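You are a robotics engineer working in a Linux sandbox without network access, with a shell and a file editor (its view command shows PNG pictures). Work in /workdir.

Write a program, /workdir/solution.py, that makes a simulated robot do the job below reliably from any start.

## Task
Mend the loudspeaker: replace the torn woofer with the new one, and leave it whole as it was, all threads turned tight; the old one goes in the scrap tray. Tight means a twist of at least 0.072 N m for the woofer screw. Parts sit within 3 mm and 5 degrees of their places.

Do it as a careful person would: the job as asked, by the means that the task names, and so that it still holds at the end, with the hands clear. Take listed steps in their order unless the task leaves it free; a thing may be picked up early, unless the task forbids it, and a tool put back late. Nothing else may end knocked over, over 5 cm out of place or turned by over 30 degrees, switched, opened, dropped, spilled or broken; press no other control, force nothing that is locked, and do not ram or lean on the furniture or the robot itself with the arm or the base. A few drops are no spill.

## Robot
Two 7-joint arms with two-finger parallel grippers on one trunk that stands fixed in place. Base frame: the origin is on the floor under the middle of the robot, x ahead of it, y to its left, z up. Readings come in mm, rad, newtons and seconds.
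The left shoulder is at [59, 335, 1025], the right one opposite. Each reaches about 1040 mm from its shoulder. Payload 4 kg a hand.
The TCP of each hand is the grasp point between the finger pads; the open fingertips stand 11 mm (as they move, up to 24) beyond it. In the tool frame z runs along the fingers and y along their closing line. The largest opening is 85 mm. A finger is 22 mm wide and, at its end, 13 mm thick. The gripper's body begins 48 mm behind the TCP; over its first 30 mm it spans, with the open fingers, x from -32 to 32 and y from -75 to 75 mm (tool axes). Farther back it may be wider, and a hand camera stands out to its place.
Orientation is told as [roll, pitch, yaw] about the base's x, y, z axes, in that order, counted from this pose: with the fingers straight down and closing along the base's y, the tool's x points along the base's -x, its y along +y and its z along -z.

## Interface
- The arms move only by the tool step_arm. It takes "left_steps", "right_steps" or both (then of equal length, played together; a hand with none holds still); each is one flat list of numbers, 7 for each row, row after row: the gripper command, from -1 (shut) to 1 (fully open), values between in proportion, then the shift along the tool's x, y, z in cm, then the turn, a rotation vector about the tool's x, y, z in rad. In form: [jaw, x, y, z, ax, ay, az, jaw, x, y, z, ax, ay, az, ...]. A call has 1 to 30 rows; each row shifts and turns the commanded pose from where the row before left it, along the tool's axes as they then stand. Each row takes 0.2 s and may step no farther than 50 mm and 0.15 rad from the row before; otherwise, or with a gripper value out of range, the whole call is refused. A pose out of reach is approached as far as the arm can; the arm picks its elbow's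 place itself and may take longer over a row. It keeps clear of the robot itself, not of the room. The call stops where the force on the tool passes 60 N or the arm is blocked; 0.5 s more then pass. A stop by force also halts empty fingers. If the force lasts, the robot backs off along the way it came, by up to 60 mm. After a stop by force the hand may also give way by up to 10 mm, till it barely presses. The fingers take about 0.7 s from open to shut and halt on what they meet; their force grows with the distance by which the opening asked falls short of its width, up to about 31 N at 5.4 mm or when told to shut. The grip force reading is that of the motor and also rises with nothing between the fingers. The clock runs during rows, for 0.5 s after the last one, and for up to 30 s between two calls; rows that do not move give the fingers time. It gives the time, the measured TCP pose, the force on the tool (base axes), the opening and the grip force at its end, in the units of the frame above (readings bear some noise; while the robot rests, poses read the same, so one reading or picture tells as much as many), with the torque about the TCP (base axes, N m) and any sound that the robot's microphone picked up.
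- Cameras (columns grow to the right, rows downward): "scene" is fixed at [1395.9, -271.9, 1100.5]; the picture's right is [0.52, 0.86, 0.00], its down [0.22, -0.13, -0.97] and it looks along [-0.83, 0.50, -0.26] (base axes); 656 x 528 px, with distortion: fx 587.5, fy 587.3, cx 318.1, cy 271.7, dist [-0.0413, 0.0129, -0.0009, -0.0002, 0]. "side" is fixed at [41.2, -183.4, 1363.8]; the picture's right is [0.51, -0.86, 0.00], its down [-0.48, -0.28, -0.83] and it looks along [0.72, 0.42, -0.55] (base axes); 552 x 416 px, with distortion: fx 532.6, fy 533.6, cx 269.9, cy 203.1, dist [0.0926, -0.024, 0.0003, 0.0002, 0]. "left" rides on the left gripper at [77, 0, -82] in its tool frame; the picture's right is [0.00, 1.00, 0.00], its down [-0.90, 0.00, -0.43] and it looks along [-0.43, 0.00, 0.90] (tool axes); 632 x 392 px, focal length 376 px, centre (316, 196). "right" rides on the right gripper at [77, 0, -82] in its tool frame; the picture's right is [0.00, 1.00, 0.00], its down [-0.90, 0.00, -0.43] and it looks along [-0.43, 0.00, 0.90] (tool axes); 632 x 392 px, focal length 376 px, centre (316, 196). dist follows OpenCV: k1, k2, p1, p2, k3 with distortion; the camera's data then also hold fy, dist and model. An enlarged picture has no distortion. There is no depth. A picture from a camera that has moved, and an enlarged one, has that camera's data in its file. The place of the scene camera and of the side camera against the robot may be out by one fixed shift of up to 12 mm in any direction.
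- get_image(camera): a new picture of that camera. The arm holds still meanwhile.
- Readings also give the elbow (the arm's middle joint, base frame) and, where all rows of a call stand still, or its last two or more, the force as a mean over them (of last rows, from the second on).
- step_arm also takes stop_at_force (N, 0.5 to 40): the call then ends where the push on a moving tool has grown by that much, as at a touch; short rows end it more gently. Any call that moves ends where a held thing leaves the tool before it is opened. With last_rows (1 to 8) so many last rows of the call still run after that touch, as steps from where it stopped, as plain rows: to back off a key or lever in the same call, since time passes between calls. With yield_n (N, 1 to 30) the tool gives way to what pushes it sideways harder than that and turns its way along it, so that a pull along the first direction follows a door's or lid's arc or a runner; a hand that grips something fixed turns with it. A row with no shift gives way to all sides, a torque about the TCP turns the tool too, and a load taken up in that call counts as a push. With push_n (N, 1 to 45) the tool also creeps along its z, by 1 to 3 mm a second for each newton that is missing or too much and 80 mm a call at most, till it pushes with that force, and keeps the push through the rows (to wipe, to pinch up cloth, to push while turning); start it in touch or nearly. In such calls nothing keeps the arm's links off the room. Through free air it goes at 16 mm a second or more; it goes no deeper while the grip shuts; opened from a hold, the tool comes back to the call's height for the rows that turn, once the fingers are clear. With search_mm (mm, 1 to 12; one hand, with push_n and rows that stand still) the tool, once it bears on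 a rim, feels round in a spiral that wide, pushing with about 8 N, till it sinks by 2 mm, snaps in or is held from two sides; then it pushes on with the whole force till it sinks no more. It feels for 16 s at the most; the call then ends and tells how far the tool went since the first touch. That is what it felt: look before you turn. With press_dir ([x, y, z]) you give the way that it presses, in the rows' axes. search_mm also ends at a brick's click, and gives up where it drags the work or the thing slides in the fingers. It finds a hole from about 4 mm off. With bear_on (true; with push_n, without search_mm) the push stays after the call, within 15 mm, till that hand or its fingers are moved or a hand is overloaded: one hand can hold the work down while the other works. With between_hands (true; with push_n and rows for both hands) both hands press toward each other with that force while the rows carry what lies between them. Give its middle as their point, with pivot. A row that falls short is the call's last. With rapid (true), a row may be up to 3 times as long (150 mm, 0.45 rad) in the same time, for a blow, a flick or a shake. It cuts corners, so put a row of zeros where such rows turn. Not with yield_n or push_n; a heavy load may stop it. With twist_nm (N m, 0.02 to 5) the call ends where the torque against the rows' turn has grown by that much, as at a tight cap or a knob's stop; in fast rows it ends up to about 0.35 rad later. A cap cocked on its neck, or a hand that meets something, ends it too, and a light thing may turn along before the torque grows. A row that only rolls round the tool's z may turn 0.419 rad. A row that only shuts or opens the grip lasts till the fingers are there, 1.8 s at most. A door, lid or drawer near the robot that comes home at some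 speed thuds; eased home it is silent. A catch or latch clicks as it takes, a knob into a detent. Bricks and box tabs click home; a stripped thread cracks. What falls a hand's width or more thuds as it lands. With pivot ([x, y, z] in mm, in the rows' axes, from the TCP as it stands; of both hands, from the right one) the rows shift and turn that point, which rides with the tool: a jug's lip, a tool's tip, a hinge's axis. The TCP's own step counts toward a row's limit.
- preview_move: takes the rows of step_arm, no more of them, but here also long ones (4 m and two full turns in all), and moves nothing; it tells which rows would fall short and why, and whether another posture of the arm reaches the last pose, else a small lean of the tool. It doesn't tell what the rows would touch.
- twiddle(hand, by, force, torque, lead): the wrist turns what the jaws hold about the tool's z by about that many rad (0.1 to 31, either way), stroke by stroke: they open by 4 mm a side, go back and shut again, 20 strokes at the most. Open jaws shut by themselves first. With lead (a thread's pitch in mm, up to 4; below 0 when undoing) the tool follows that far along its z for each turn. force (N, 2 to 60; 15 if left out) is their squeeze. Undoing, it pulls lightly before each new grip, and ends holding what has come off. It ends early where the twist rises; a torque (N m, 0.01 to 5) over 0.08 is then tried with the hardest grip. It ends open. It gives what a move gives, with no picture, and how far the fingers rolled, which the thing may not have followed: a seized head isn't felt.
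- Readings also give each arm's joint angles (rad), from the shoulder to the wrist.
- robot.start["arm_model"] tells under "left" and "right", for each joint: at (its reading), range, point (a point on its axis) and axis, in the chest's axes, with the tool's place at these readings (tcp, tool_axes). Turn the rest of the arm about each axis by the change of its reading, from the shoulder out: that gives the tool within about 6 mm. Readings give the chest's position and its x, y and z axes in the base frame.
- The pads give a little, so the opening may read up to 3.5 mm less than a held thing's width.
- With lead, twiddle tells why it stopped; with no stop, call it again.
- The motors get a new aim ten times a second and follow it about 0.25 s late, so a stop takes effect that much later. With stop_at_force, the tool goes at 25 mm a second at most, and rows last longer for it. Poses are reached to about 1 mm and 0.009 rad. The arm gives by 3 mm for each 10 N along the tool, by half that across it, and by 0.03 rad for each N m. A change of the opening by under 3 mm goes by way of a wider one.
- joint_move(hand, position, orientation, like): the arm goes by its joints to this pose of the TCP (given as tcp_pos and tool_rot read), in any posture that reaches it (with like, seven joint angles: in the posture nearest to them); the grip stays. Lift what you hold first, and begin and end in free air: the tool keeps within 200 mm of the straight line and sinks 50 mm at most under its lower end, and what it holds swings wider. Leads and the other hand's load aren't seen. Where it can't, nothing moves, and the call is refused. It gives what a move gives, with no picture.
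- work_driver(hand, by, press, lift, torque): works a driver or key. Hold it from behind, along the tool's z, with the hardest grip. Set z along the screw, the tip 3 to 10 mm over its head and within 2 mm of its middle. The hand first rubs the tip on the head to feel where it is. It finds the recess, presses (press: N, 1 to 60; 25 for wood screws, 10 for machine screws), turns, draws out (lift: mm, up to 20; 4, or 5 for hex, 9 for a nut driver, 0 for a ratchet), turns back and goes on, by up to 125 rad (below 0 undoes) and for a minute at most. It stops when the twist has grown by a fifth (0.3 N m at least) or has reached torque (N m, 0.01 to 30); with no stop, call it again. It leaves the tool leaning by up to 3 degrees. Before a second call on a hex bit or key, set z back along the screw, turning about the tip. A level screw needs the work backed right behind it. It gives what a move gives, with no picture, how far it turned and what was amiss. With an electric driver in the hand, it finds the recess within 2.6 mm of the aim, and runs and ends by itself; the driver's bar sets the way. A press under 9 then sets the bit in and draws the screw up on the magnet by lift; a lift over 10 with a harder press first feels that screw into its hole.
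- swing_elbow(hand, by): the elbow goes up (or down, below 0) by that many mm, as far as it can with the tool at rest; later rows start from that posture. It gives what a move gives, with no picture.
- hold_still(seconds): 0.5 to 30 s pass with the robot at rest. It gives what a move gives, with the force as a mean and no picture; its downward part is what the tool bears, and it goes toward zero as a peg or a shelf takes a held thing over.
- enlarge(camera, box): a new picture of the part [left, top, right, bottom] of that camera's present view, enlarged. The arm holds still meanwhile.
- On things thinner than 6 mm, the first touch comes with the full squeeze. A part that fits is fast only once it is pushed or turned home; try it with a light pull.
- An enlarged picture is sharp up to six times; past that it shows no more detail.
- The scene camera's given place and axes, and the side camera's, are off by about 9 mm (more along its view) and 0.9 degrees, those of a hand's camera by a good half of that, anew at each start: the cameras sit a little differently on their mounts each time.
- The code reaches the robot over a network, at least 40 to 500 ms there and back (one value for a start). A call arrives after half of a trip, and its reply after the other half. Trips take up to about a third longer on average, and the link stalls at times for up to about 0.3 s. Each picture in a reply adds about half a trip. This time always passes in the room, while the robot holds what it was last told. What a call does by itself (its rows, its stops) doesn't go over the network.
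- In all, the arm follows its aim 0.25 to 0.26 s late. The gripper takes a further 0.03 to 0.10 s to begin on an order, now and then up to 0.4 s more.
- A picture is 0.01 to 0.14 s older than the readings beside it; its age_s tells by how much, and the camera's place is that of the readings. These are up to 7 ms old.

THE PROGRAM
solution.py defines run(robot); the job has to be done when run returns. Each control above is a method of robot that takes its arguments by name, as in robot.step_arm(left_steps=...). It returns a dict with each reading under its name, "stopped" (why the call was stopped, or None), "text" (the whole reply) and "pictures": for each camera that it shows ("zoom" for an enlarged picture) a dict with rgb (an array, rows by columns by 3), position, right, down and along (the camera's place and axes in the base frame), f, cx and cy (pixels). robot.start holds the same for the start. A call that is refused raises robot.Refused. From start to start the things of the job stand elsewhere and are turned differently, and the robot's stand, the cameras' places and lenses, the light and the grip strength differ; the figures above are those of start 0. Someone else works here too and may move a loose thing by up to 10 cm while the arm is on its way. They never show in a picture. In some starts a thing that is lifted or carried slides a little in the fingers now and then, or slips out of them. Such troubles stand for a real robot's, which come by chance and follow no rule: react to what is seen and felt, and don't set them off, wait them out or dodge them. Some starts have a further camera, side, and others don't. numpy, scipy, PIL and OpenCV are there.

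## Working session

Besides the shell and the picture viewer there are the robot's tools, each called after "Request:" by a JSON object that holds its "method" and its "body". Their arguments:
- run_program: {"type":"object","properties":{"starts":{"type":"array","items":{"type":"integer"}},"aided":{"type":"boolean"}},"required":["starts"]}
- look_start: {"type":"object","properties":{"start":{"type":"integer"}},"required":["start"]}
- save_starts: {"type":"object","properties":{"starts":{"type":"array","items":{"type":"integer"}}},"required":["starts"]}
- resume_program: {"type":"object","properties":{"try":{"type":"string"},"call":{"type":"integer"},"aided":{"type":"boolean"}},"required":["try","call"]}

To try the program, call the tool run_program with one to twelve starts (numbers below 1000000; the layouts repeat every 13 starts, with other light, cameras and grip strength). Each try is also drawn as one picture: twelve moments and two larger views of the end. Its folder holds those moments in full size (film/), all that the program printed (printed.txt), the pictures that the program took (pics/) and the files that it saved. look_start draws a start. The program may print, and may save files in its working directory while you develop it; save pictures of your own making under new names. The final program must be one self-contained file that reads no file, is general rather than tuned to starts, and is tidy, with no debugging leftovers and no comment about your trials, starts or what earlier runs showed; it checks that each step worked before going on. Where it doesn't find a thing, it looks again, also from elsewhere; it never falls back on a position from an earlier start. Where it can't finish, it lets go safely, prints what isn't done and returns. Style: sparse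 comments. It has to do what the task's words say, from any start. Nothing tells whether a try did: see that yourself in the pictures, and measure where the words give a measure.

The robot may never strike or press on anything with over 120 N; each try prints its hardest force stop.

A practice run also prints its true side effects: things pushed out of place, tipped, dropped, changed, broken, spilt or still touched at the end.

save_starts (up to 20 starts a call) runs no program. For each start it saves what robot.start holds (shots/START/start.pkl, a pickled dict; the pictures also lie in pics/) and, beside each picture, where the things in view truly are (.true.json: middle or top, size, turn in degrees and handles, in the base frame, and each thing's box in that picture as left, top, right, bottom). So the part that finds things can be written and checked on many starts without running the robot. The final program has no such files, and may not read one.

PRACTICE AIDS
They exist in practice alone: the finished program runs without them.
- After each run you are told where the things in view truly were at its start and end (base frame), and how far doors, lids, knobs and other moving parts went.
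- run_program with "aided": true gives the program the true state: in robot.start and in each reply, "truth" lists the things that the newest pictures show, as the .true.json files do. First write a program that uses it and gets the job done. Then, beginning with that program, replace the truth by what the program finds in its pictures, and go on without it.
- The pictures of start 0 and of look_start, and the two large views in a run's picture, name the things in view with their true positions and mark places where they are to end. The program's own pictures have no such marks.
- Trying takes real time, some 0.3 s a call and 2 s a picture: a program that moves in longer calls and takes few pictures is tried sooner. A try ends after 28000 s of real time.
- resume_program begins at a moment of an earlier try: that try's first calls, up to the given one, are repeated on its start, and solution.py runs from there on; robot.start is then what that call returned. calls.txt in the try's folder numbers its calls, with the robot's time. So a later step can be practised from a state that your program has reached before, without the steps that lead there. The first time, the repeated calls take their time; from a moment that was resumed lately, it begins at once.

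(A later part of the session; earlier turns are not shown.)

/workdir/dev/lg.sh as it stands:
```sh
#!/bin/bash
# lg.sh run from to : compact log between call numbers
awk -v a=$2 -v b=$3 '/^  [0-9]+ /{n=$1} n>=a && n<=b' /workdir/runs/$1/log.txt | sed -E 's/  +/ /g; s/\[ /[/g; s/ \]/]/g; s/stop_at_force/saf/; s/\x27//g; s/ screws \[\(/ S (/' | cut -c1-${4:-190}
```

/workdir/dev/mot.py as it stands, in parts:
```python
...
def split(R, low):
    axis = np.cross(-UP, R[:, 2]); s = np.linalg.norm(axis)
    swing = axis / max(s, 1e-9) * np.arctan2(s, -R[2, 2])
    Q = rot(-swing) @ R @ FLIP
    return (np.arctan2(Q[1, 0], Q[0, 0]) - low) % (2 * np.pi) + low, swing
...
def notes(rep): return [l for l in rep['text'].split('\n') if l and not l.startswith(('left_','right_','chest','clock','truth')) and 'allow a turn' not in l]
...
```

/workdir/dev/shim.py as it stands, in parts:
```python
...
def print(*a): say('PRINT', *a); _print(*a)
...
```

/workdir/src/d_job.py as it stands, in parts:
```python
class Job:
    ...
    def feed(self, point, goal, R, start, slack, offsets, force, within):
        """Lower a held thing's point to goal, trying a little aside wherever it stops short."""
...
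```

View /workdir/view/a.png

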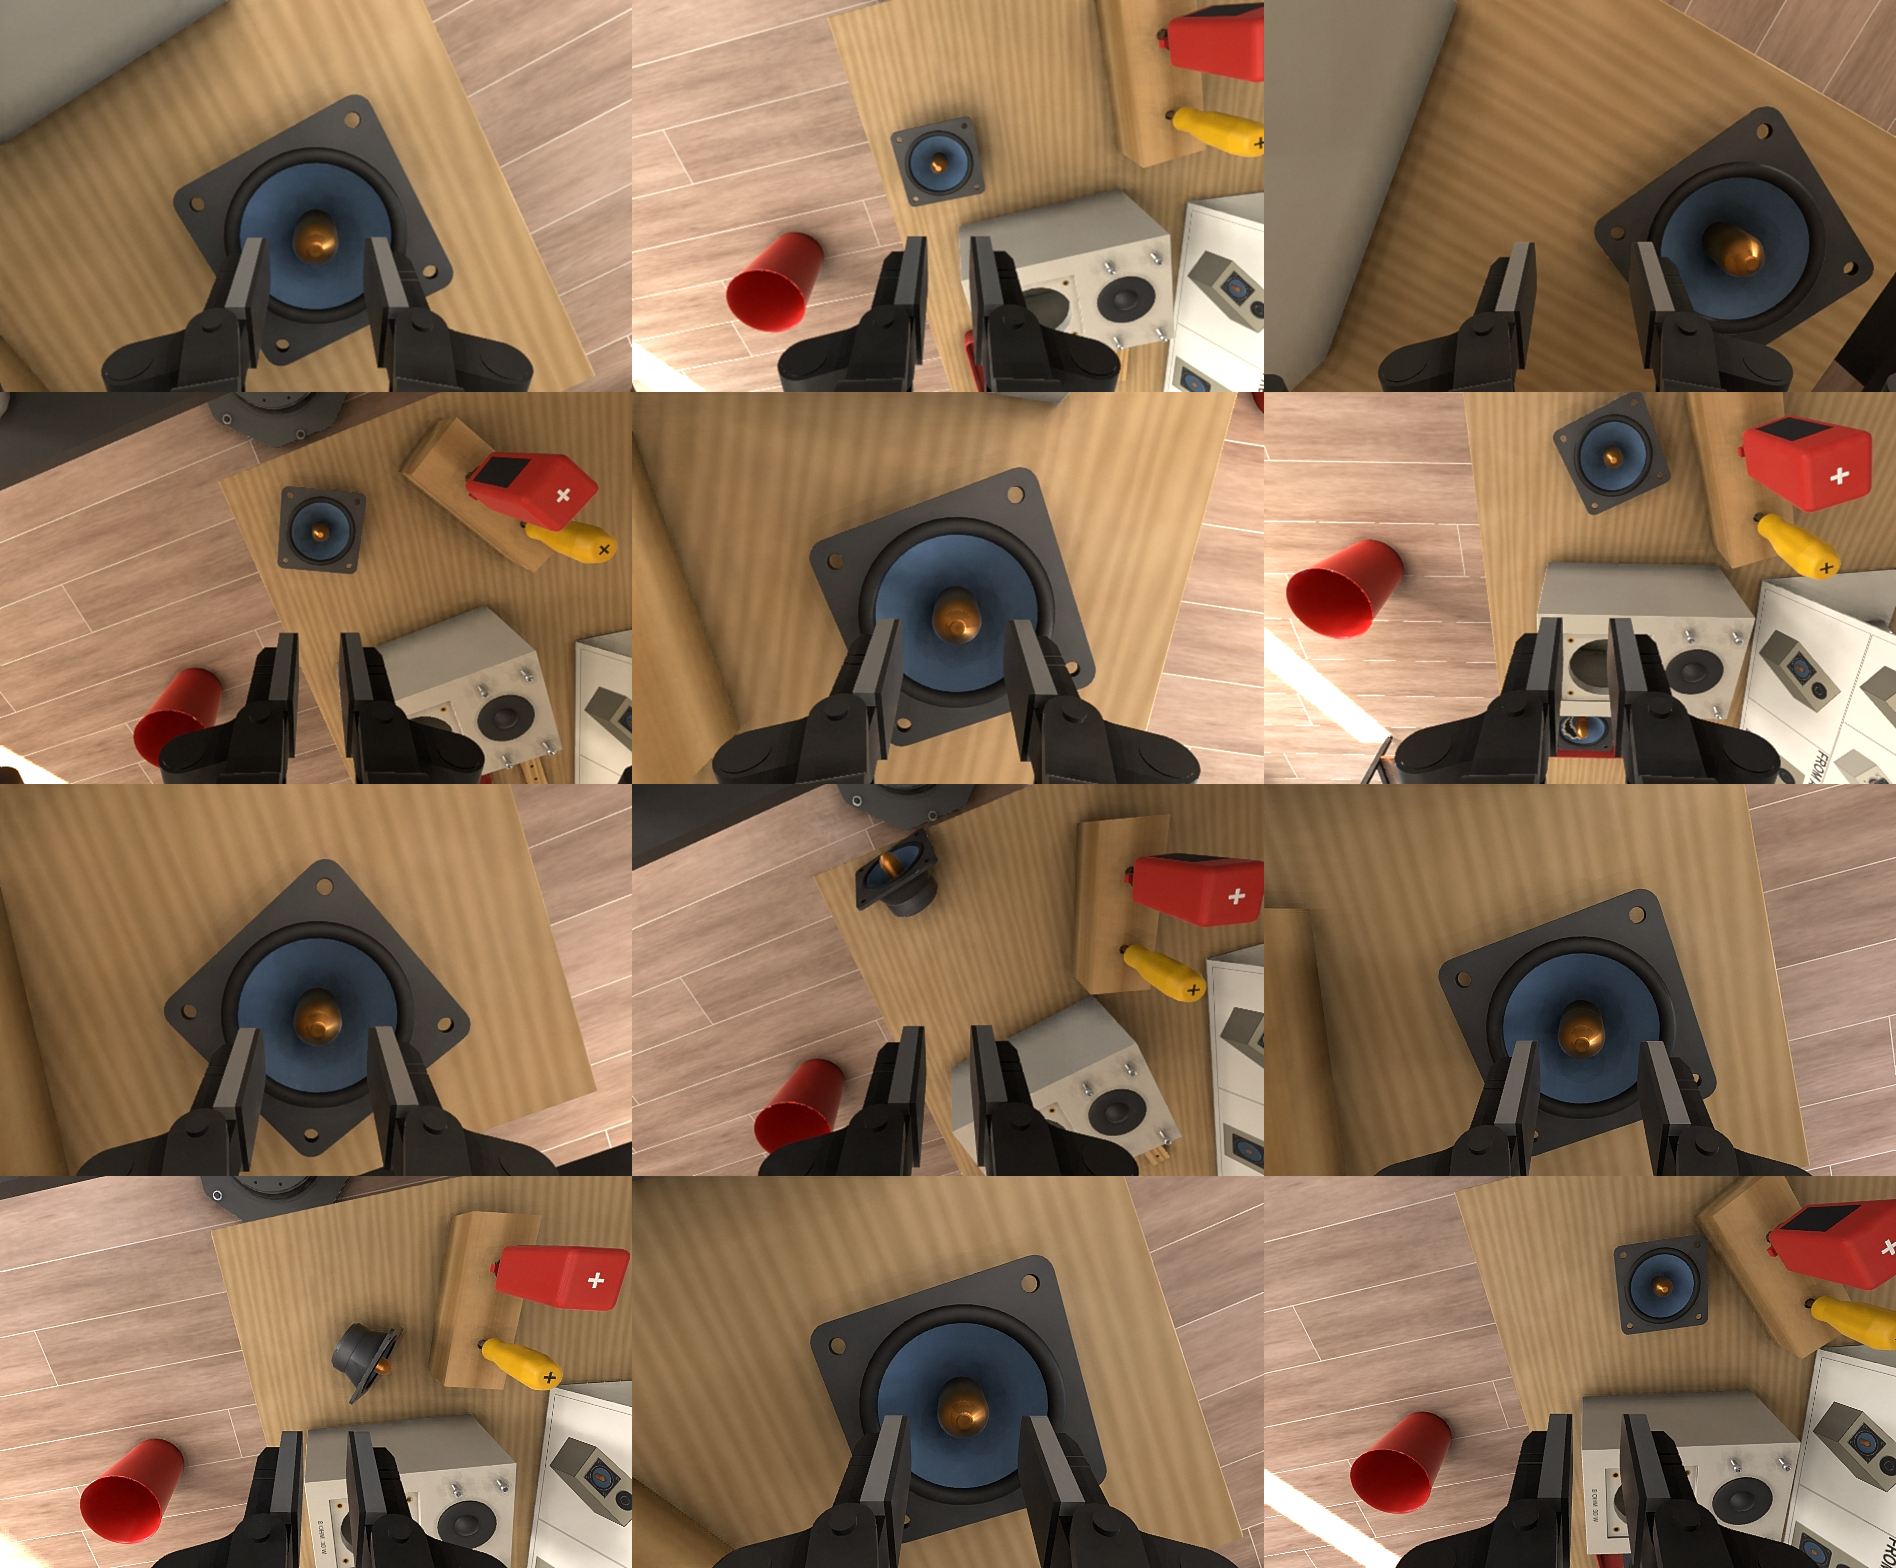

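```bash
cd /workdir; cat > dev/retry.py <<'EOF'
import sys,glob,re,collections
rows={}
for d in sorted(sum([glob.glob('/workdir/runs/%s_start*'%r) for r in sys.argv[1:]],[])):
    c=collections.Counter(); notes=[]
    for l in open(d+'/log.txt'):
        m=re.match(r'\s+\d+ (get_image|enlarge) (\S*)',l)
        if m: c[m[2]]+=1
        if '!!' in l:
            t=l.split('!!')[1].strip()
            if not re.fullmatch(r"\[('TOUCH'|'TWIST[^']*'|, )*\]",t): notes.append(l.split()[0]+':'+l.split()[2].split('/')[-1]+':'+t[2:45])
        if l.startswith('#MOVED') and 'electric' not in l and 'torn' not in l: notes.append(re.sub(r'\s+',' ',l[1:75]))
        if l.startswith('PRINT stop'): notes.append(l.strip())
    rows[d.split('/')[-1]]=c,notes
keys=set().union(*[c for c,_ in rows.values()])
med={k:sorted(c[k] for c,_ in rows.values())[len(rows)//2] for k in keys}
for r,(c,n) in rows.items():
    print(r,{k:c[k]-med[k] for k in keys if c[k]!=med[k]},*n,sep=' | ')
EOF
python dev/retry.py 037 039 | cut -c1-900; grep -l crack runs/03*/log.txt; grep -h "#MOVED" runs/0{2[4-9],3}*/log.txt | awk '{print $2,$3}' | sort | uniq -c
```

```text
037_start113 | {'fit_new_woofer': 1, 'scrap_old_woofer/lay_in_tray': -1, 'fit_new_woofer/lift_woofer': 1, 'fit_new_woofer/find_woofer/scan': -1} | 310:set_way:heard: click'] | 367:set_way:heard: click']
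037_start114 | {'fit_new_woofer': 1, 'scrap_old_woofer/lay_in_tray': -1, 'fit_new_woofer/find_woofer/scan': -1} | 329:set_way:heard: click'] | 385:set_way:heard: click']
037_start115 | {'fit_new_woofer': 1, 'scrap_old_woofer/lay_in_tray': -1, 'tighten/seat_bit': 2, 'fit_new_woofer/find_woofer/scan': -1} | 313:set_way:heard: click'] | 381:set_way:heard: click']
037_start116 | {'fit_new_woofer': 1, 'scrap_old_woofer/lay_in_tray': -1, 'fit_new_woofer/find_woofer/scan': -1} | 337:set_way:heard: click'] | 397:set_way:heard: click']
037_start117 | {'fit_new_woofer': 1, 'scrap_old_woofer/lay_in_tray': -1, 'fit_new_woofer/find_woofer/scan': -1} | 306:set_way:heard: click'] | 363:set_way:heard: click']
037_start118 | {'fit_new_woofer': 1, 'scrap_old_woofer/lay_in_tray': -1, 'fit_new_woofer/find_woofer/scan': -1} | 300:set_way:heard: click'] | 360:set_way:heard: click']
037_start119 | {'set_way': -2, 'dock_driver': -3, 'take_driver': -1, 'scrap_old_woofer/lay_in_tray': -1, 'leave_driver/turn_in_dock': -1, 'set_way/turn_in_dock': -2, 'insert_screw/pick_screw/see_head': -4, 'insert_screw/carry_screw/see_head': -4, 'find_cabinet': -1, 'insert_screw/pick_screw/find_cabinet': -4, 'insert_screw/see_head': -4, 'set_way/green_shows': -4, 'tighten/seat_bit': -4, 'green_shows': -1, 'fit_new_woofer/find_woofer/scan': -1, 'fit_new_woofer/find_cabinet': -1} | 87:dock_driver:the left tool went since the first touch: [ | 202:carry:stopped in row 8 (left hand): the held thin | PRINT stopped: the woofer slipped out of the hand. Not done: fit new woofer, put in screws, tighten screws
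037_start120 | {'fit_new_woofer': 1, 'scrap_old_woofer/lay_in_tray': -1, 'fit_new_woofer/find_woofer/scan': -1} | 300:set_way:heard: click'] | 358:set_way:heard: click']
037_start121 | {'fit_new_woofer': 1, 'scrap_old_woofer/lay_in_tray': -1, 'fit_new_woofer/find_woofer/scan': -1} | 78:dock_driver:the left tool went since the first touch: [ | 293:set_way:heard: click'] | 349:set_way:heard: click']
037_start122 | {'fit_new_woofer': 1, 'scrap_old_woofer/lay_in_tray': -1, 'fit_new_woofer/find_woofer/scan': -1} | 83:dock_driver:the left tool went since the first touch: [ | 309:set_way:heard: click'] | 368:set_way:heard: click']
037_start123 | {'set_way': -2, 'dock_driver': -3, 'take_driver': -1, 'scrap_old_woofer/lay_in_tray': -1, 'leave_driver/turn_in_dock': -1, 'set_way/turn_in_dock': -2, 'insert_screw/pick_screw/see_head': -4, 'insert_screw/carry_screw/see_head': -4, 'find_cabinet': -1, 'insert_screw/pick_screw/find_cabinet': -4, 'insert_screw/see_head': -4, 'set_way/green_shows': -4, 'undo/seat_bit': 2, 'tighten/seat_bit': -4, 'green_shows': -1, 'fit_new_woofer/find_woofer/scan': -1, 'fit_new_woofer/find_cabinet': -1} | 215:lift_woofer:stopped in row 6 (left hand): the held thin | PRINT stopped: the woofer slipped out of the hand. Not done: fit new woofer, put in screws, tighten screws
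037_start124 | {'fit_new_woofer': 1, 'scrap_old_woofer/lay_in_tray': -1, 'fit_new_woofer/find_woofer/scan': -1} | 312:set_way:heard: click'] | 371:set_way:heard: click']
039_start0 | {'set_way': -2, 'dock_driver': -3, 'take_driver': -1, 'leave_driver/turn_in_dock': -1, 'set_way/turn_in_dock': -2, 'scrap_old_woofer/lift_woofer': 1, 'insert_screw/pick_screw/see_head': -4, 'fit_new_woofer/lift_woofer': 2, 'insert_screw/carry_screw/see_head': -4, 'find_cabinet': -1, 'scrap_old_woofer/find_cabinet': 1, 'fit_new_woofer/lift_woofer/find_woofer/scan': 1, 'insert_screw/pick_screw/find_cabinet': -4, 'scrap_old_woofer/find_woofer/scan': 1, 'insert_screw/see_head': -4, 'set_way/green_shows': -4, 'tighten/seat_bit': -4, 'green_shows': -1, 'fit_new_woofer/find_woofer/scan': 6} | 81:dock_driver:the left tool went since the first touch: [ | MOVED new woofer [407.0, 127.0, 773.0] [-55. 28. 0.] -100.0 tilt 0 sinc | MOVED new woofer [379.0, 141.0, 773.0] [-28. 14. 0.] -99.0 tilt 0 since | MOVED new woofer [373.0, 143.0, 773.0] [-6. 2. 0.] -99.0 tilt 0 since 20 | 219:carry:
039_start1 | {'fit_new_woofer/lift_woofer': 1, 'scrap_old_woofer': -1, 'fit_new_woofer/seat_woofer': 1, 'fit_new_woofer/find_cabinet': 1} | 88:dock_driver:the left tool went since the first touch: [ | 352:set_way:heard: click'] | MOVED cross screwdriver [446.0, 240.0, 841.0] [2. 0. 0.] 4.0 tilt 1 since  | 405:dock_driver:the left tool went since the first touch: [ | 414:set_way:heard: click']
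039_start10 | {'fit_new_woofer/lift_woofer': 1, 'scrap_old_woofer': -1, 'undo/seat_bit': 1, 'fit_new_woofer/seat_woofer': 1, 'fit_new_woofer/find_woofer/scan': 1, 'fit_new_woofer/find_cabinet': 1} | MOVED new woofer [370.0, -52.0, 773.0] [72. 2. -8.] -81.0 tilt 0 since 21 | 335:set_way:heard: click'] | 389:set_way:heard: click']
039_start11 | {'fit_new_woofer/lift_woofer': 1, 'scrap_old_woofer': -1, 'undo/seat_bit': 1, 'fit_new_woofer/seat_woofer': 1, 'fit_new_woofer/find_cabinet': 1} | 93:dock_driver:the left tool went since the first touch: [ | 353:set_way:heard: click'] | 407:dock_driver:the left tool went since the first touch: [ | MOVED tool block [386.0, 131.0, 775.0] [-2. 3. 0.] 23.0 tilt 0 since 407 | 416:set_way:heard: click']
039_start12 | {'set_way': -2, 'dock_driver': -3, 'take_driver': -1, 'leave_driver/turn_in_dock': -1, 'set_way/turn_in_dock': -2, 'insert_screw/pick_screw/see_head': -4, 'insert_screw/carry_screw/see_head': -4, 'scrap_old_woofer': -1, 'find_cabinet': -1, 'insert_screw/pick_screw/find_cabinet': -4, 'insert_screw/see_head': -4, 'set_way/green_shows': -4, 'tighten/seat_bit': -4, 'green_shows': -1, 'fit_new_woofer/find_woofer/scan': 6} | 197:carry:heard: thud, thud'] | PRINT stopped the woofer is nowhere to be seen fit_new_woofer
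039_start17 | {'set_way': -2, 'dock_driver': -3, 'take_driver': -1, 'leave_driver/turn_in_dock': -1, 'set_way/turn_in_dock': -2, 'insert_screw/pick_screw/see_head': -4, 'insert_screw/carry_screw/see_head': -4, 'scrap_old_woofer': -1, 'find_cabinet': -1, 'insert_screw/pick_screw/find_cabinet': -4, 'insert_screw/see_head': -4, 'set_way/green_shows': -4, 'tighten/seat_bit': -4, 'green_shows': -1, 'fit_new_woofer/find_woofer/scan': 6} | 203:carry:heard: thud, thud'] | PRINT stopped the woofer is nowhere to be seen fit_new_woofer
039_start2 | {'fit_new_woofer/lift_woofer': 4, 'scrap_old_woofer': -1, 'fit_new_woofer/seat_woofer': 2, 'fit_new_woofer/find_woofer/scan': 1, 'fit_new_woofer/find_cabinet': 3} | MOVED new woofer [394.0, -9.0, 773.0] [-56. -22. 0.] 154.0 tilt 0 since  | MOVED new woofer [372.0, -18.0, 773.0] [-22. -9. 0.] 154.0 tilt 0 since | MOVED new woofer [367.0, -19.0, 773.0] [-5. -1. 0.] 154.0 tilt 0 since 19 | 345:set_way:heard: click'] | 402:set_way:heard: click']
039_start20 | {'scrap_old_woofer/lift_woofer': 1, 'fit_new_woofer/lift_woofer': 1, 'scrap_old_woofer/find_cabinet': 1, 'scrap_old_woofer/find_woofer/scan': 1, 'fit_new_woofer/seat_woofer': 1, 'fit_new_woofer/find_woofer/scan': 1, 'fit_new_woofer/find_cabinet': 1} | 225:carry:heard: thud'] | MOVED new woofer [406.0, 37.0, 773.0] [-37. -62. -8.] -122.0 tilt 0 since | MOVED new woofer [624.0, 71.0, 853.0] [-1. 0. -2.] -96.0 tilt 0 since 305 | 378:set_way:heard: click'] | 438:set_way:heard: click']
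039_start21 | {'fit_new_woofer/lift_woofer': 1, 'scrap_old_woofer': -1, 'fit_new_woofer/seat_woofer': 1, 'fit_new_woofer/find_cabinet': 1} | 201:carry:heard: thud'] | 331:set_way:heard: click'] | 388:set_way:heard: click']
039_start3 | {'scrap_old_woofer/lift_woofer': 1, 'fit_new_woofer/lift_woofer': 1, 'scrap_old_woofer/find_cabinet': 1, 'scrap_old_woofer/find_woofer/scan': 1, 'fit_new_woofer/seat_woofer': 1, 'fit_new_woofer/find_cabinet': 1} | MOVED cross screwdriver [518.0, 264.0, 841.0] [1. 2. 0.] 20.0 tilt 1 since | 221:carry:heard: thud'] | MOVED cross screwdriver [516.0, 262.0, 841.0] [-1. -2. 0.] 20.0 tilt 1 si | 347:set_way:heard: click'] | 409:set_way:heard: click']
039_start5 | {'scrap_old_woofer/lift_woofer': 1, 'fit_new_woofer/lift_woofer': 1, 'scrap_old_woofer/find_cabinet': 1, 'scrap_old_woofer/find_woofer/scan': 1, 'tighten/seat_bit': 1, 'fit_new_woofer/seat_woofer': 1, 'fit_new_woofer/find_cabinet': 1} | MOVED cross screwdriver [381.0, 95.0, 841.0] [ 2. -1. 0.] -22.0 tilt 0 si | 218:carry:heard: thud'] | 347:set_way:heard: click'] | 415:set_way:heard: click']
039_start6 | {'scrap_old_woofer/lift_woofer': 1, 'fit_new_woofer/lift_woofer': 2, 'scrap_old_woofer/find_cabinet': 1, 'scrap_old_woofer/find_woofer/scan': 1, 'fit_new_woofer/seat_woofer': 1, 'fit_new_woofer/find_cabinet': 1} | MOVED new woofer [416.0, -23.0, 773.0] [-25. -44. 0.] -175.0 tilt 0 sinc | MOVED new woofer [409.0, -36.0, 773.0] [ -7. -13. 0.] -175.0 tilt 0 sinc | 341:set_way:heard: click'] | 402:set_way:heard: click']
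     17 cross screwdriver
     34 electric cross
     28 new woofer
      1 screw stand
     12 spare loudspeaker
      7 tool block
     10 torn woofer
```

```bash
cd /workdir; grep -H "#MOVED" runs/0{2[4-9],3}*/log.txt | grep -E "spare|tool block|stand" | sed -E 's/  +/ /g; s/runs.//; s/.log.txt//' | cut -c1-150; echo; dev/lg.sh 039_start20 255 312 170 | grep -v "put miss" | cut -c1-260 | head -90
```

```text
024_start28:#MOVED spare loudspeaker [625.0, 62.0, 806.0] [-2. 0. 0.] 2.0 tilt 0 since 374
024_start28:#MOVED spare loudspeaker [623.0, 63.0, 806.0] [-2. 1. 0.] 1.0 tilt 0 since 395
024_start30:#MOVED spare loudspeaker [631.0, 43.0, 806.0] [-1. 2. 0.] -10.0 tilt 0 since 354
024_start30:#MOVED spare loudspeaker [629.0, 42.0, 806.0] [-2. -1. 0.] -12.0 tilt 0 since 366
024_start32:#MOVED spare loudspeaker [637.0, 81.0, 806.0] [-2. 0. 0.] -1.0 tilt 0 since 339
024_start32:#MOVED spare loudspeaker [635.0, 82.0, 806.0] [-2. 1. 0.] -2.0 tilt 0 since 361
036_start105:#MOVED tool block [404.0, 238.0, 775.0] [-1. 2. 0.] 3.0 tilt 0 since 120
036_start105:#MOVED tool block [404.0, 235.0, 775.0] [ 0. -2. 0.] 5.0 tilt 0 since 136
036_start106:#MOVED tool block [388.0, 188.0, 775.0] [ 1. -2. 0.] 34.0 tilt 0 since 144
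036_start111:#MOVED tool block [401.0, 236.0, 775.0] [-1. -2. 0.] -14.0 tilt 0 since 141
036_start111:#MOVED tool block [402.0, 236.0, 775.0] [2. 0. 0.] -14.0 tilt 0 since 151
038_start10:#MOVED tool block [419.0, 168.0, 775.0] [0. 2. 0.] -17.0 tilt 0 since 214
038_start17:#MOVED screw stand [809.0, 112.0, 746.0] [2. 6. 0.] -4.0 tilt 0 since 171
038_start2:#MOVED spare loudspeaker [624.0, 66.0, 821.0] [-4. 4. 15.] 31.0 tilt 7 since 228
038_start2:#MOVED spare loudspeaker [620.0, 89.0, 821.0] [-4. 23. 0.] 70.0 tilt 7 since 229
038_start2:#MOVED spare loudspeaker [625.0, 82.0, 806.0] [ 5. -7. -15.] 73.0 tilt 0 since 230
038_start3:#MOVED spare loudspeaker [685.0, 142.0, 806.0] [3. 0. 0.] 1.0 tilt 0 since 211
038_start5:#MOVED spare loudspeaker [550.0, -21.0, 823.0] [-18. 4. 17.] 5.0 tilt 15 since 227
038_start5:#MOVED spare loudspeaker [529.0, -23.0, 806.0] [-21. -2. -17.] 5.0 tilt 0 since 228
039_start11:#MOVED tool block [386.0, 131.0, 775.0] [-2. 3. 0.] 23.0 tilt 0 since 407

 255 450 fit_new_woofer/seat_woofer/feed l 6 {saf: 3} [620.2 69.2 897.5] F [-0.2 0.2 -3.5] Tz -0.01 w 19.5 j 1.34 -0.77 !! [TOUCH]
 256 451 fit_new_woofer/seat_woofer/feed l 2 [619.9 69.6 899.5] F [0.5 0.1 -3.4] Tz -0.01 w 19.5 j 1.34 -0.77 
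 257 452 fit_new_woofer/seat_woofer/feed l 2 [620.1 70.9 898.9] F [0.2 0.2 -3.2] Tz 0.0 w 19.5 j 1.34 -0.76 
 258 453 fit_new_woofer/seat_woofer/feed l 2 [620.1 70.9 899.] F [-0.8 -0.3 -4.2] Tz 0.0 w 19.5 j 1.34 -0.76 
 259 454 fit_new_woofer/seat_woofer/feed l 2 [620.3 70.7 899.5] F [0.7 -0.6 -4.] Tz 0.0 w 19.5 j 1.35 -0.77 
 260 456 fit_new_woofer/seat_woofer/feed l 2 [620.3 70.3 899.4] F [-0.6 0.4 -5.1] Tz 0.0 w 19.5 j 1.35 -0.76 
 261 458 fit_new_woofer/seat_woofer/feed l 6 {saf: 3} [620.1 70.5 895.7] F [0.4 -0.8 -2.3] Tz 0.01 w 19.5 j 1.36 -0.77 !! [TOUCH]
# feed True [0.62 0.21 0.84]
 262 460 fit_new_woofer/seat_woofer l 4 [620.1 70.5 895.6] F [0.1 -0.6 -0.8] Tz 0.01 w 34.2 j 1.35 -0.77 
 263 461 fit_new_woofer/seat_woofer l 4 [620.5 70.5 942.4] F [0.4 0.2 0.7] Tz 0.0 w 34.2 j 1.28 -0.74 
 264 464 fit_new_woofer/find_cabinet l 8 [574.9 132.1 1020.8] F [0.7 0.2 -0.8] Tz -0.04 w 34.2 j 1.44 -0.09 
 265 get_image fit_new_woofer/find_cabinet
# settle CABINET [625.07 70.71 870.12] 355.3 sup 0.74
# cabinet [625.07 70.71 870.12] 355.33 sup 0.74 err [0.56 -0.45 0.12] -5.0 S ([-54.4, 88.2, 7.9], 0), ([-54.3, 136.3, 7.9], 0), ([54.0, 87.0, 7.9], 0), ([56.9, 137.4, 7.9
# settle CONE [626.17 70.96 871.12] 0.0 sup 0.94
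#PLAN put_in_screws {woofer: []}
 266 470 insert_screw/pick_screw/find_cabinet l 23 [604.8 108.1 1029.9] F [-0.2 -0.3 0.5] Tz -0.04 w 24.0 j 1.20 2.22 
 267 get_image insert_screw/pick_screw/find_cabinet
# settle CABINET [624.53 70.8 870.12] 355.1 sup 0.61
# cabinet [624.53 70.8 870.12] 355.15 sup 0.61 err [0.02 -0.36 0.12] -5.0 S ([-54.2, 87.9, 7.9], 0), ([-54.2, 136.1, 7.9], 0), ([54.3, 87.1, 7.9], 0), ([57.0, 137.5, 7.9]
 268 473 insert_screw/pick_screw l 10 [578.1 161.4 918.6] F [-0.5 -0.9 -0.3] Tz 0.01 w 24.0 j 1.44 1.37 
 269 enlarge insert_screw/pick_screw/see_head
# settle SCREW_HEAD [578.24 162.79 886.12] 0.0 sup 0.94
# head [0.21 0.13] true (array([-0.03, 0.34, -0.12]), 0, -42.0)
 270 474 insert_screw/pick_screw l 2 [577.5 161.1 914.5] F [0.5 -0.2 0.6] Tz 0.0 w 24.0 j 1.45 1.37 
 271 476 insert_screw/pick_screw l 4 {saf: 3} [577.3 162.6 904.4] F [0.8 -0.5 0.4] Tz 0.01 w 24.0 j 1.47 1.36 
 272 477 insert_screw/pick_screw l 2 [577.3 162.7 903.9] F [-0.2 -0.4 -0.4] Tz 0.02 w 24.0 j 1.47 1.35 
 273 478 insert_screw/pick_screw l 2 [578.5 162.4 903.6] F [-0.6 -0.6 -0.2] Tz 0.0 w 24.0 j 1.48 1.35 
 274 479 insert_screw/pick_screw l 2 [578.2 162.7 904.8] F [0. 1.2 -0.1] Tz 0.01 w 24.0 j 1.48 1.35 
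 275 480 insert_screw/pick_screw l 2 [577.8 162.1 903.2] F [0. -0.7 0.6] Tz -0.03 w 24.0 j 1.47 1.36 
 276 482 insert_screw/pick_screw l 4 [577.8 162.1 903.4] F [0.6 0.7 -0.4] Tz 0.01 w 9.4 j 1.47 1.36 
 277 484 insert_screw/pick_screw l 5 {saf: 6} [577.5 162.2 915.8] F [-0.4 -1.2 0.] Tz 0.0 w 9.4 j 1.46 1.38 
 278 485 insert_screw/pick_screw l 2 [577.6 162. 925.3] F [0. -0.4 -0.8] Tz -0.01 w 9.4 j 1.44 1.40 
 279 488 insert_screw/carry_screw l 12 [581.4 35.4 914.4] F [-0.3 0.1 -0.4] Tz 0.0 w 9.4 j 1.44 2.03 
 280 enlarge insert_screw/carry_screw/see_head
# settle SCREW_HEAD [582.29 35.77 897.13] 0.0 sup 1.00
# head [-0.12 0.4] true (array([-0.41, 0.62, -0.13]), 0, -94.0)
 281 490 insert_screw/feed l 2 [580.4 34.4 907.4] F [-0.2 -0.2 1.2] Tz 0.01 w 9.4 j 1.45 2.02 
 282 491 insert_screw/feed l 2 [581.3 35.3 906.4] F [0.3 -0.4 -1.2] Tz 0.03 w 9.4 j 1.45 2.01 
 283 493 insert_screw/feed l 10 {saf: 1.5} [581.3 35.8 897.5] F [0.3 -0.9 0.7] Tz -0.03 w 9.4 j 1.46 2.00 !! [TOUCH]
# feed True [-0.06 0.55 0.11]
 284 495 insert_screw/release_screw l 4 [582.5 36.7 897.3] F [-0.5 0.2 -2.2] Tz 0.01 w 24.3 j 1.46 2.00 
 285 496 insert_screw/release_screw l 3 [583. 36.8 911.8] F [-0.3 0.9 0.1] Tz 0.05 w 24.3 j 1.44 2.03 
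 286 enlarge insert_screw/see_head
# settle SCREW_HEAD [582.24 35.93 880.12] 0.0 sup 0.97
# head [-0.13 0.69] true (array([-0.37, 0.77, -0.12]), 0, -94.0)
 287 499 insert_screw/pick_screw/find_cabinet l 7 [604.1 106.4 1033.9] F [0. -0.2 -0.5] Tz -0.02 w 24.3 j 1.19 2.21 
 288 get_image insert_screw/pick_screw/find_cabinet
# settle CABINET [623.92 71.26 870.12] 355.0 sup 0.63
# cabinet [623.92 71.26 870.12] 354.96 sup 0.63 err [-0.59 0.11 0.12] -5.0 S ([-38.7, -38.8, 1.9], 0), ([-54.0, 135.5, 7.9], 0), ([54.7, 86.9, 7.9], 0), ([56.2, 137.2, 7.
 289 501 insert_screw/pick_screw l 7 [685.8 154.9 914.3] F [-0.6 -1. -0.2] Tz 0.0 w 24.3 j 1.23 2.13 
 290 enlarge insert_screw/pick_screw/see_head
# settle SCREW_HEAD [686.02 153.33 886.12] 0.0 sup 0.91
# head [0.22 -0.22] true (array([0.2 , -0.56, -0.12]), 0, -116.0)
 291 503 insert_screw/pick_screw l 2 [685.9 153.7 914.4] F [-0.3 0. 0.4] Tz -0.02 w 24.3 j 1.23 2.14 
 292 504 insert_screw/pick_screw l 4 {saf: 3} [683.7 152.9 906.9] F [0.4 0. 0.8] Tz 0.01 w 24.3 j 1.24 2.13 
 293 505 insert_screw/pick_screw l 2 [683.7 152.5 904.6] F [0.6 -0.1 -1.1] Tz 0.0 w 24.3 j 1.24 2.12 
 294 507 insert_screw/pick_screw l 2 [684.4 153.8 904.8] F [-0.9 -0.7 1.1] Tz -0.01 w 24.3 j 1.24 2.12 
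 295 508 insert_screw/pick_screw l 2 [684.5 153.1 903.5] F [0.1 0.6 0.1] Tz 0.01 w 24.3 j 1.24 2.12 
 296 509 insert_screw/pick_screw l 2 [684.5 153.1 903.9] F [0.1 0.7 0.5] Tz 0.01 w 24.3 j 1.25 2.13 
 297 511 insert_screw/pick_screw l 4 [684.5 153. 903.9] F [0.1 0.3 -0.2] Tz 0.0 w 8.8 j 1.25 2.13 
 298 512 insert_screw/pick_screw l 5 {saf: 6} [685.2 153.4 915.4] F [0.9 -0.6 -0.4] Tz 0.01 w 8.8 j 1.23 2.14 
 299 514 insert_screw/pick_screw l 2 [685.2 152.4 927.] F [0. 0.6 -0.3] Tz 0.02 w 8.8 j 1.21 2.15 
 300 516 insert_screw/carry_screw l 7 [660.5 30.1 914.] F [0.3 0.1 0.6] Tz 0.02 w 8.8 j 1.12 2.17 
 301 enlarge insert_screw/carry_screw/see_head
# settle SCREW_HEAD [661.53 30.45 896.21] 0.0 sup 1.00
# head [-0.38 0.24] true (array([0.08, -0.21, -0.21]), 0, -127.0)
 302 517 insert_screw/feed l 2 [656.5 29.1 907.5] F [0. 0.1 2.] Tz 0.01 w 8.8 j 1.15 2.14 
 303 518 insert_screw/feed l 2 [657.2 28.1 907.4] F [-0.3 0.4 3.2] Tz 0.03 w 8.8 j 1.14 2.13 
 304 520 insert_screw/feed l 2 [657.3 28.1 907.4] F [-0.6 1. 3.4] Tz -0.02 w 8.8 j 1.14 2.13 
 305 521 insert_screw/feed l 2 [656.9 27.9 903.8] F [0.1 -0.3 -0.1] Tz 0.0 w 8.8 j 1.15 2.14 
#MOVED new woofer [624.0, 71.0, 853.0] [-1. 0. -2.] -96.0 tilt 0 since 305
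 306 523 insert_screw/feed l 10 {saf: 1.5} [656.8 28. 900.8] F [0.2 0.2 0.7] Tz -0.02 w 8.8 j 1.16 2.13 !! [TOUCH]
 307 524 insert_screw/feed l 2 [657.7 27.8 904.2] F [-1.2 -0.8 0.2] Tz 0.02 w 8.8 j 1.15 2.14 
 308 525 insert_screw/feed l 2 [658.6 29.6 902.7] F [-0.1 -0.4 -0.1] Tz -0.01 w 8.8 j 1.15 2.13 
 309 527 insert_screw/feed l 6 {saf: 1.5} [658.6 28.9 897.6] F [-0.2 -0.3 -0.1] Tz 0.02 w 8.8 j 1.16 2.13 !! [TOUCH]
# feed True [0.82 -0.26 -0.3]
 310 529 insert_screw/release_screw l 4 [659.3 28.9 897.7] F [-0.3 0.2 -0.4] Tz -0.01 w 23.3 j 1.15 2.13 
 311 530 insert_screw/release_screw l 3 [658.9 27.7 912.4] F [-0.4 0.5 -0.2] Tz 0.01 w 24.1 j 1.13 2.15 
 312 enlarge insert_screw/see_head
# settle SCREW_HEAD [659.42 28.96 880.12] 0.0 sup 0.94
# head [0.08 -0.02] true (array([0.66, 0.02, -0.12]), 0, -127.0)
```

```bash
cd /workdir; dev/lg.sh 039_start2 178 222 200 | grep -v "put miss" | grep -v "# search CONE" | cut -c1-200 | head -90
```

```text
 178 get_image scrap_old_woofer/lay_in_tray
# settle TRAY [834.76 24.62 769.95] 0.0 sup 0.53
 179 289 scrap_old_woofer/lay_in_tray l 14 {saf: 4} [808.9 34.9 824.9] F [-0.1 -0.6 -5.] Tz 0.0 w 19.8 j 0.90 0.06 
 180 292 scrap_old_woofer/lay_in_tray l 8 {saf: 3} [809.3 34.2 816.5] F [0.4 0. -2.2] Tz 0.02 w 19.8 j 0.90 0.06 !! [TOUCH]
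 181 294 scrap_old_woofer/lay_in_tray l 4 [809. 34.6 816.5] F [0.2 -0.4 0.6] Tz 0.01 w 34.3 j 0.90 0.06 
 182 295 scrap_old_woofer/lay_in_tray l 4 [808.7 34.4 860.2] F [1.1 0.8 -0.1] Tz -0.01 w 34.3 j 0.87 0.05 
 183 298 scrap_old_woofer l 9 [728.1 67.9 1001.6] F [0. -0.5 0.1] Tz -0.05 w 85.3 j 1.13 0.05 
 184 get_image scrap_old_woofer
# settle TRAY [834.89 24.62 769.95] 0.1 sup 1.00
#PLAN fit_new_woofer {woofer: [69.21908123171589]}
 185 300 fit_new_woofer/find_cabinet l 7 [575.2 87.3 1021.1] F [0.1 0.4 0.3] Tz 0.02 w 85.3 j 1.39 0.04 
 186 get_image fit_new_woofer/find_cabinet
# settle OPEN_CABINET [630.03 21.56 869.95] 3.4 sup 0.50
# cabinet [630.03 21.56 869.95] 3.38 sup 0.50 err [-0.06 -0.5 -0.05] 3.0 S ([-55.1, 85.8, 8.0], 0), ([-55.2, 134.9, 8.0], 0), ([55.1, 86.3, 8.0], 0), ([55.1, 136.4, 8.0], 0)]
 187 307 fit_new_woofer/scan_for/scan l 27 [357. -10.5 1129.4] F [-0.8 0.3 0.5] Tz 0.02 w 85.3 j 1.14 2.40 
 188 get_image fit_new_woofer/scan_for/scan
# search WOOFER [448.31 13.24 790.95] 60.2 sup 0.87
#MOVED new woofer [394.0, -9.0, 773.0] [-56. -22. 0.] 154.0 tilt 0 since 188
 189 314 fit_new_woofer/lift_woofer l 26 [445.2 18.8 846.4] F [0.1 -0.1 0.6] Tz -0.02 w 34.4 j 1.88 0.55 
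#MOVED new woofer [372.0, -18.0, 773.0] [-22. -9. 0.] 154.0 tilt 0 since 189
 190 get_image fit_new_woofer/lift_woofer
# settle WOOFER [449.77 13.64 790.95] 56.9 sup 0.03
# search WOOFER [382.54 -13.82 790.95] 63.7 sup 0.80
# settle WOOFER [445.7 13.32 794.45] 52.0 sup 0.04
# search WOOFER [384.19 -12.89 794.45] 63.9 sup 0.43
#MOVED new woofer [367.0, -19.0, 773.0] [-5. -1. 0.] 154.0 tilt 0 since 190
 191 317 fit_new_woofer/lift_woofer l 11 [379.3 -8.2 908.2] F [1.2 0.1 1.4] Tz 0.03 w 34.4 j 1.92 0.23 
 192 get_image fit_new_woofer/lift_woofer
# settle WOOFER [384.89 -13.64 790.95] 64.0 sup 0.08
# search WOOFER [367.49 -19.54 790.95] 64.0 sup 0.88
# settle WOOFER [384.59 -12.84 794.45] 63.1 sup 0.09
# search WOOFER [367.98 -20.04 794.45] 62.6 sup 0.56
 193 321 fit_new_woofer/lift_woofer l 10 [364.6 -13.9 847.4] F [0.2 0.5 0.1] Tz 0.03 w 34.4 j 2.02 0.13 
 194 get_image fit_new_woofer/lift_woofer
# settle WOOFER [367.26 -19.39 790.95] 64.0 sup 0.79
# settle WOOFER [367.51 -19.73 794.45] 61.7 sup 0.28
# search WOOFER [367.53 -19.71 794.45] 61.6 sup 0.27
 195 323 fit_new_woofer/lift_woofer l 2 [364. -14.7 835.4] F [0.3 0.5 -0.3] Tz 0.01 w 34.4 j 2.03 0.13 
 196 324 fit_new_woofer/lift_woofer l 6 {saf: 4} [364.3 -14.8 815.7] F [-0.4 0.3 0.9] Tz -0.02 w 34.4 j 2.05 0.12 
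 197 326 fit_new_woofer/lift_woofer l 2 [364.3 -14.8 813.4] F [0. -0.3 0.5] Tz -0.01 w 34.4 j 2.05 0.12 
 198 327 fit_new_woofer/lift_woofer l 4 [364.5 -14.7 813.6] F [-0.3 0.5 0.4] Tz 0.01 w 19.9 j 2.05 0.12 
 199 329 fit_new_woofer/lift_woofer l 5 {saf: 14} [364.6 -14.3 825.9] F [0. -1.5 -3.5] Tz -0.02 w 19.9 j 2.04 0.12 
 200 331 fit_new_woofer/lift_woofer l 6 [364.6 -14.4 876.5] F [0.2 -0.1 -4.4] Tz 0.03 w 19.9 j 1.98 0.14 
#DROP woofer row 0
 201 333 fit_new_woofer/seat_woofer/carry l 7 [364.6 -13.6 916.6] F [-0.5 0.3 -0.2] Tz -0.04 w 0.1 j 1.93 0.15 
 202 335 fit_new_woofer/set_down l 4 [364.6 -13.6 916.6] F [1. 0.3 -0.3] Tz -0.03 w 14.7 j 1.93 0.15 
 203 336 fit_new_woofer/set_down l 3 [364.1 -13.7 936.6] F [-0.3 -0.2 0.3] Tz -0.01 w 14.7 j 1.90 0.15 
 204 339 fit_new_woofer/find_cabinet l 10 [576. 86.3 1021.2] F [0.3 0.5 -0.3] Tz -0.02 w 14.7 j 1.37 0.04 
 205 get_image fit_new_woofer/find_cabinet
# settle BOX [629.98 21.63 869.95] 3.4 sup 0.52
# cabinet [629.98 21.63 869.95] 3.36 sup 0.52 err [-0.11 -0.43 -0.05] 3.0 S ([-55.0, 85.7, 8.0], 0), ([-55.2, 134.8, 8.0], 0), ([55.2, 86.3, 8.0], 0), ([55.1, 136.4, 8.0], 0)]
 206 346 fit_new_woofer/find_woofer/scan l 28 [336.8 -7.4 1133.1] F [-0.4 -0.6 0.2] Tz -0.03 w 14.7 j 1.13 2.42 
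 207 get_image fit_new_woofer/find_woofer/scan
 208 355 fit_new_woofer/lift_woofer l 30 [350.7 -5.6 848.2] F [-0.6 0. 0.3] Tz -0.03 w 34.0 j 2.06 -0.62 
 209 356 fit_new_woofer/lift_woofer l 1 [350.6 -5.6 848.3] F [0.1 0.4 -0.2] Tz 0.0 w 34.0 j 2.06 -0.63 
 210 get_image fit_new_woofer/lift_woofer
# settle WOOFER [356.18 -8.55 790.95] -0.7 sup 0.34
# search WOOFER [356.11 -8.45 790.95] 64.2 sup 0.83
# settle WOOFER [356.39 -8.65 794.45] -6.0 sup 0.20
# search WOOFER [356.46 -8.6 794.45] 62.3 sup 0.30
 211 358 fit_new_woofer/lift_woofer l 2 [350.9 -5.9 836.4] F [-0.7 -0.1 0.] Tz -0.02 w 34.0 j 2.08 -0.64 
 212 360 fit_new_woofer/lift_woofer l 6 {saf: 4} [351.7 -6.1 816.] F [-0.6 0.4 -0.6] Tz 0.03 w 34.0 j 2.09 -0.66 
 213 361 fit_new_woofer/lift_woofer l 2 [351.8 -6.1 814.1] F [-0.8 0.9 -0.6] Tz 0.0 w 34.0 j 2.09 -0.66 
 214 362 fit_new_woofer/lift_woofer l 2 [351.7 -5.8 814.4] F [0.4 1. 0.4] Tz 0.02 w 34.0 j 2.09 -0.67 
 215 363 fit_new_woofer/lift_woofer l 4 [351.8 -5.6 814.2] F [0.3 -0.1 0.1] Tz -0.03 w 20.1 j 2.09 -0.67 
 216 365 fit_new_woofer/lift_woofer l 5 {saf: 14} [352. -5.9 825.5] F [1. 0.5 -4.2] Tz 0.0 w 20.1 j 2.08 -0.65 
 217 367 fit_new_woofer/lift_woofer l 6 [351.1 -6. 877.] F [0.4 -0.2 -4.4] Tz 0.01 w 20.1 j 2.03 -0.59 
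 218 371 fit_new_woofer/seat_woofer/carry l 17 [625.3 21. 977.3] F [-0.1 -0.3 -3.3] Tz 0.03 w 20.1 j 1.13 -0.54 
 219 get_image fit_new_woofer/seat_woofer
# free WOOFER [630.63 20.79 953.86] sup 0.73
# woofer [-1.32 0.09 24.14] moved [-0.26 -0.01 0.35] tilt [-0.13 -0.06] err [-0.37 -0.21 -1.14] 0 yaw 93.2 -177.0
# settle BOX [629.95 21.58 869.95] 3.4 sup 0.40
 220 373 fit_new_woofer/seat_woofer l 3 [625. 22.3 950.2] F [0.7 0.5 -4.4] Tz -0.01 w 20.1 j 1.19 -0.55 
 221 376 fit_new_woofer/seat_woofer l 13 {saf: 3} [624.8 22. 906.2] F [0.3 -0.2 -5.7] Tz 0.0 w 20.1 j 1.26 -0.56 
 222 377 fit_new_woofer/seat_woofer/feed l 2 [624. 22.2 899.9] F [-0.3 -0.7 -4.1] Tz -0.02 w 20.1 j 1.27 -0.56 
```

```bash
cd /workdir; dev/lg.sh 039_start20 243 262 200 | grep -v "# search CONE" | cut -c1-200; for d in runs/03[3789]_*; do echo $d $(grep -A1 -E "seat_woofer/feed" $d/log.txt | grep "# feed") $(grep -c "seat_woofer/feed.*stop_at" $d/log.txt) $(grep -A3 -E "get_image fit_new_woofer/find_cabinet" $d/log.txt | grep -E "settle (CONE|CABINET)" | tail -2 | sed -E 's/ +/ /g; s/# settle//'); done
```

```text
 243 429 fit_new_woofer/lift_woofer l 2 [401. 39.2 814.4] F [-0.4 -0.3 1.1] Tz 0.03 w 33.8 j 2.07 -0.84 
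# put miss [0.08 0.14 -0.]
 244 431 fit_new_woofer/lift_woofer l 4 [401.1 39.5 814.3] F [1.1 -1.4 -0.3] Tz -0.04 w 19.5 j 2.08 -0.84 
 245 433 fit_new_woofer/lift_woofer l 5 {saf: 14} [401.7 39.2 825.4] F [0.6 -0.1 -3.8] Tz -0.03 w 19.5 j 2.07 -0.82 
 246 435 fit_new_woofer/lift_woofer l 6 [398.8 38.3 875.6] F [-0.2 -0.6 -4.1] Tz -0.02 w 19.5 j 2.01 -0.75 
 247 439 fit_new_woofer/seat_woofer/carry l 15 [619.3 70.3 979.7] F [0.1 0.8 -4.] Tz 0.02 w 19.5 j 1.23 -0.73 
 248 get_image fit_new_woofer/seat_woofer
# free WOOFER [625.22 70.89 956.3] sup 0.68
# woofer [-0.73 0.01 24.38] moved [-0.05 -0.41 0.55] tilt [-0.87 0.01] err [0.22 -0.11 -0.7] 1 yaw 85.1 -95.0
# settle BOX [624.98 70.71 870.12] 355.3 sup 0.58
 249 440 fit_new_woofer/seat_woofer l 3 [620.1 70. 951.1] F [-0.7 -0.9 -3.5] Tz -0.01 w 19.5 j 1.26 -0.73 
# put miss [0.57 -0.27 0.23]
 250 444 fit_new_woofer/seat_woofer l 13 {saf: 3} [620.6 69.5 905.5] F [0.2 -0.8 -5.] Tz -0.04 w 19.5 j 1.34 -0.76 
 251 445 fit_new_woofer/seat_woofer/feed l 2 [620.3 70.2 899.9] F [-0.2 0.5 -4.4] Tz 0.01 w 19.5 j 1.34 -0.77 
 252 446 fit_new_woofer/seat_woofer/feed l 2 [618.9 70.4 900.] F [-0.4 0.8 -4.] Tz -0.02 w 19.5 j 1.35 -0.76 
 253 447 fit_new_woofer/seat_woofer/feed l 2 [619.1 70.4 899.6] F [0.1 -0.1 -4.2] Tz 0.0 w 19.5 j 1.35 -0.76 
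 254 448 fit_new_woofer/seat_woofer/feed l 2 [619.3 70.4 899.9] F [0.6 -0.5 -2.8] Tz -0.02 w 19.5 j 1.34 -0.77 
# put miss [-0.33 0.16 0.01]
 255 450 fit_new_woofer/seat_woofer/feed l 6 {saf: 3} [620.2 69.2 897.5] F [-0.2 0.2 -3.5] Tz -0.01 w 19.5 j 1.34 -0.77 !! [TOUCH]
 256 451 fit_new_woofer/seat_woofer/feed l 2 [619.9 69.6 899.5] F [0.5 0.1 -3.4] Tz -0.01 w 19.5 j 1.34 -0.77 
 257 452 fit_new_woofer/seat_woofer/feed l 2 [620.1 70.9 898.9] F [0.2 0.2 -3.2] Tz 0.0 w 19.5 j 1.34 -0.76 
 258 453 fit_new_woofer/seat_woofer/feed l 2 [620.1 70.9 899.] F [-0.8 -0.3 -4.2] Tz 0.0 w 19.5 j 1.34 -0.76 
 259 454 fit_new_woofer/seat_woofer/feed l 2 [620.3 70.7 899.5] F [0.7 -0.6 -4.] Tz 0.0 w 19.5 j 1.35 -0.77 
 260 456 fit_new_woofer/seat_woofer/feed l 2 [620.3 70.3 899.4] F [-0.6 0.4 -5.1] Tz 0.0 w 19.5 j 1.35 -0.76 
# put miss [0.02 0.06 -0.07]
 261 458 fit_new_woofer/seat_woofer/feed l 6 {saf: 3} [620.1 70.5 895.7] F [0.4 -0.8 -2.3] Tz 0.01 w 19.5 j 1.36 -0.77 !! [TOUCH]
# feed True [0.62 0.21 0.84]
 262 460 fit_new_woofer/seat_woofer l 4 [620.1 70.5 895.6] F [0.1 -0.6 -0.8] Tz 0.01 w 34.2 j 1.35 -0.77 
runs/033_start0 0
runs/033_start10 0
runs/033_start11 0
runs/033_start12 0
runs/033_start2 0
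runs/033_start5 0
runs/037_start113 0 CABINET [636.71 186.62 869.77] 355.0 sup 0.73 CONE [636.92 187.22 870.77] 0.0 sup 1.00
runs/037_start114 0 CABINET [641.31 -14.52 870. ] 10.2 sup 0.66 CONE [641.12 -14.25 871. ] 0.0 sup 1.00
runs/037_start115 0 CABINET [650.13 5.93 870.03] 6.1 sup 0.74 CONE [649.98 6.2 871.03] 0.0 sup 1.00
runs/037_start116 0 CABINET [642.16 186.14 869.72] 354.9 sup 0.81 CONE [641.82 186.26 870.72] 0.0 sup 1.00
runs/037_start117 0 CABINET [667.59 143.64 870.12] 1.9 sup 0.70 CONE [668.23 143.65 871.12] 0.0 sup 1.00
runs/037_start118 0 CABINET [635.05 53.14 870.14] 1.7 sup 0.76 CONE [635.55 53.05 871.14] 0.0 sup 0.94
runs/037_start119 0
runs/037_start120 0 CABINET [682.22 102.22 869.94] -0.1 sup 0.77 CONE [682.35 102.67 870.94] 0.0 sup 1.00
runs/037_start121 0 CABINET [625.98 1.42 870.31] 350.5 sup 0.68 CONE [625.84 1.13 871.31] 0.0 sup 0.99
runs/037_start122 0 CABINET [566.6 -63.96 870.36] -1.6 sup 0.70 CONE [567.18 -63.28 871.36] 0.0 sup 1.00
runs/037_start123 0
runs/037_start124 0 CABINET [624.43 70.89 869.66] 355.3 sup 0.67 CONE [623.98 71.29 870.66] 0.0 sup 0.99
runs/038_start0 0
runs/038_start1 0
runs/038_start10 0
runs/038_start11 0
runs/038_start12 0
runs/038_start17 0
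runs/038_start2 0
runs/038_start20 0
runs/038_start22 0
runs/038_start3 0
runs/038_start5 0
runs/038_start6 0
runs/039_start0 0
runs/039_start1 # feed True [-0.59 0.01 -0.41] 3 CABINET [634.82 53.42 870.19] 1.5 sup 0.78 CONE [634.58 53.91 871.19] 0.0 sup 0.92
runs/039_start10 # feed True [-0.12 -0.14 -0.02] 1 CABINET [641.33 -15.39 869.81] 10.1 sup 0.60 CONE [640.99 -15.88 870.81] 0.0 sup 1.00
runs/039_start11 # feed True [ 0.38 0.85 -0.24] 1 CABINET [649.63 6.36 869.77] 6.0 sup 0.69 CONE [649.81 7.18 870.77] 0.0 sup 1.00
runs/039_start12 0
runs/039_start17 0
runs/039_start2 # feed True [ 0.85 -0.38 1.02] # feed True [ 0.44 0.32 -0.46] 2 CABINET [629.9 21.54 869.95] 3.4 sup 0.66 CONE [630.52 22.36 870.95] 0.0 sup 1.00
runs/039_start20 # feed True [0.62 0.21 0.84] 2 CABINET [625.07 70.71 870.12] 355.3 sup 0.74 CONE [626.17 70.96 871.12] 0.0 sup 0.94
runs/039_start21 # feed True [ 0.01 -0.86 -0.01] 1 CABINET [627.62 37.49 869.55] 350.3 sup 0.77 CONE [627.49 37.36 870.55] 0.0 sup 1.00
runs/039_start3 # feed True [-0.09 -0.13 0.16] 1 CABINET [681.98 103.09 870.3 ] -0.1 sup 0.69 CONE [682.43 102.71 871.3 ] 0.0 sup 0.96
runs/039_start5 # feed True [ 0.3 -0.2 -0.36] 1 CABINET [566.29 -64.26 870.16] -1.8 sup 0.72 CONE [566.97 -63.83 871.16] 0.0 sup 1.00
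runs/039_start6 # feed True [-0.18 0.03 0.43] 1 CABINET [639.29 39.69 869.8 ] 0.2 sup 0.76 CONE [638.94 39.79 870.8 ] 0.0 sup 1.00
```

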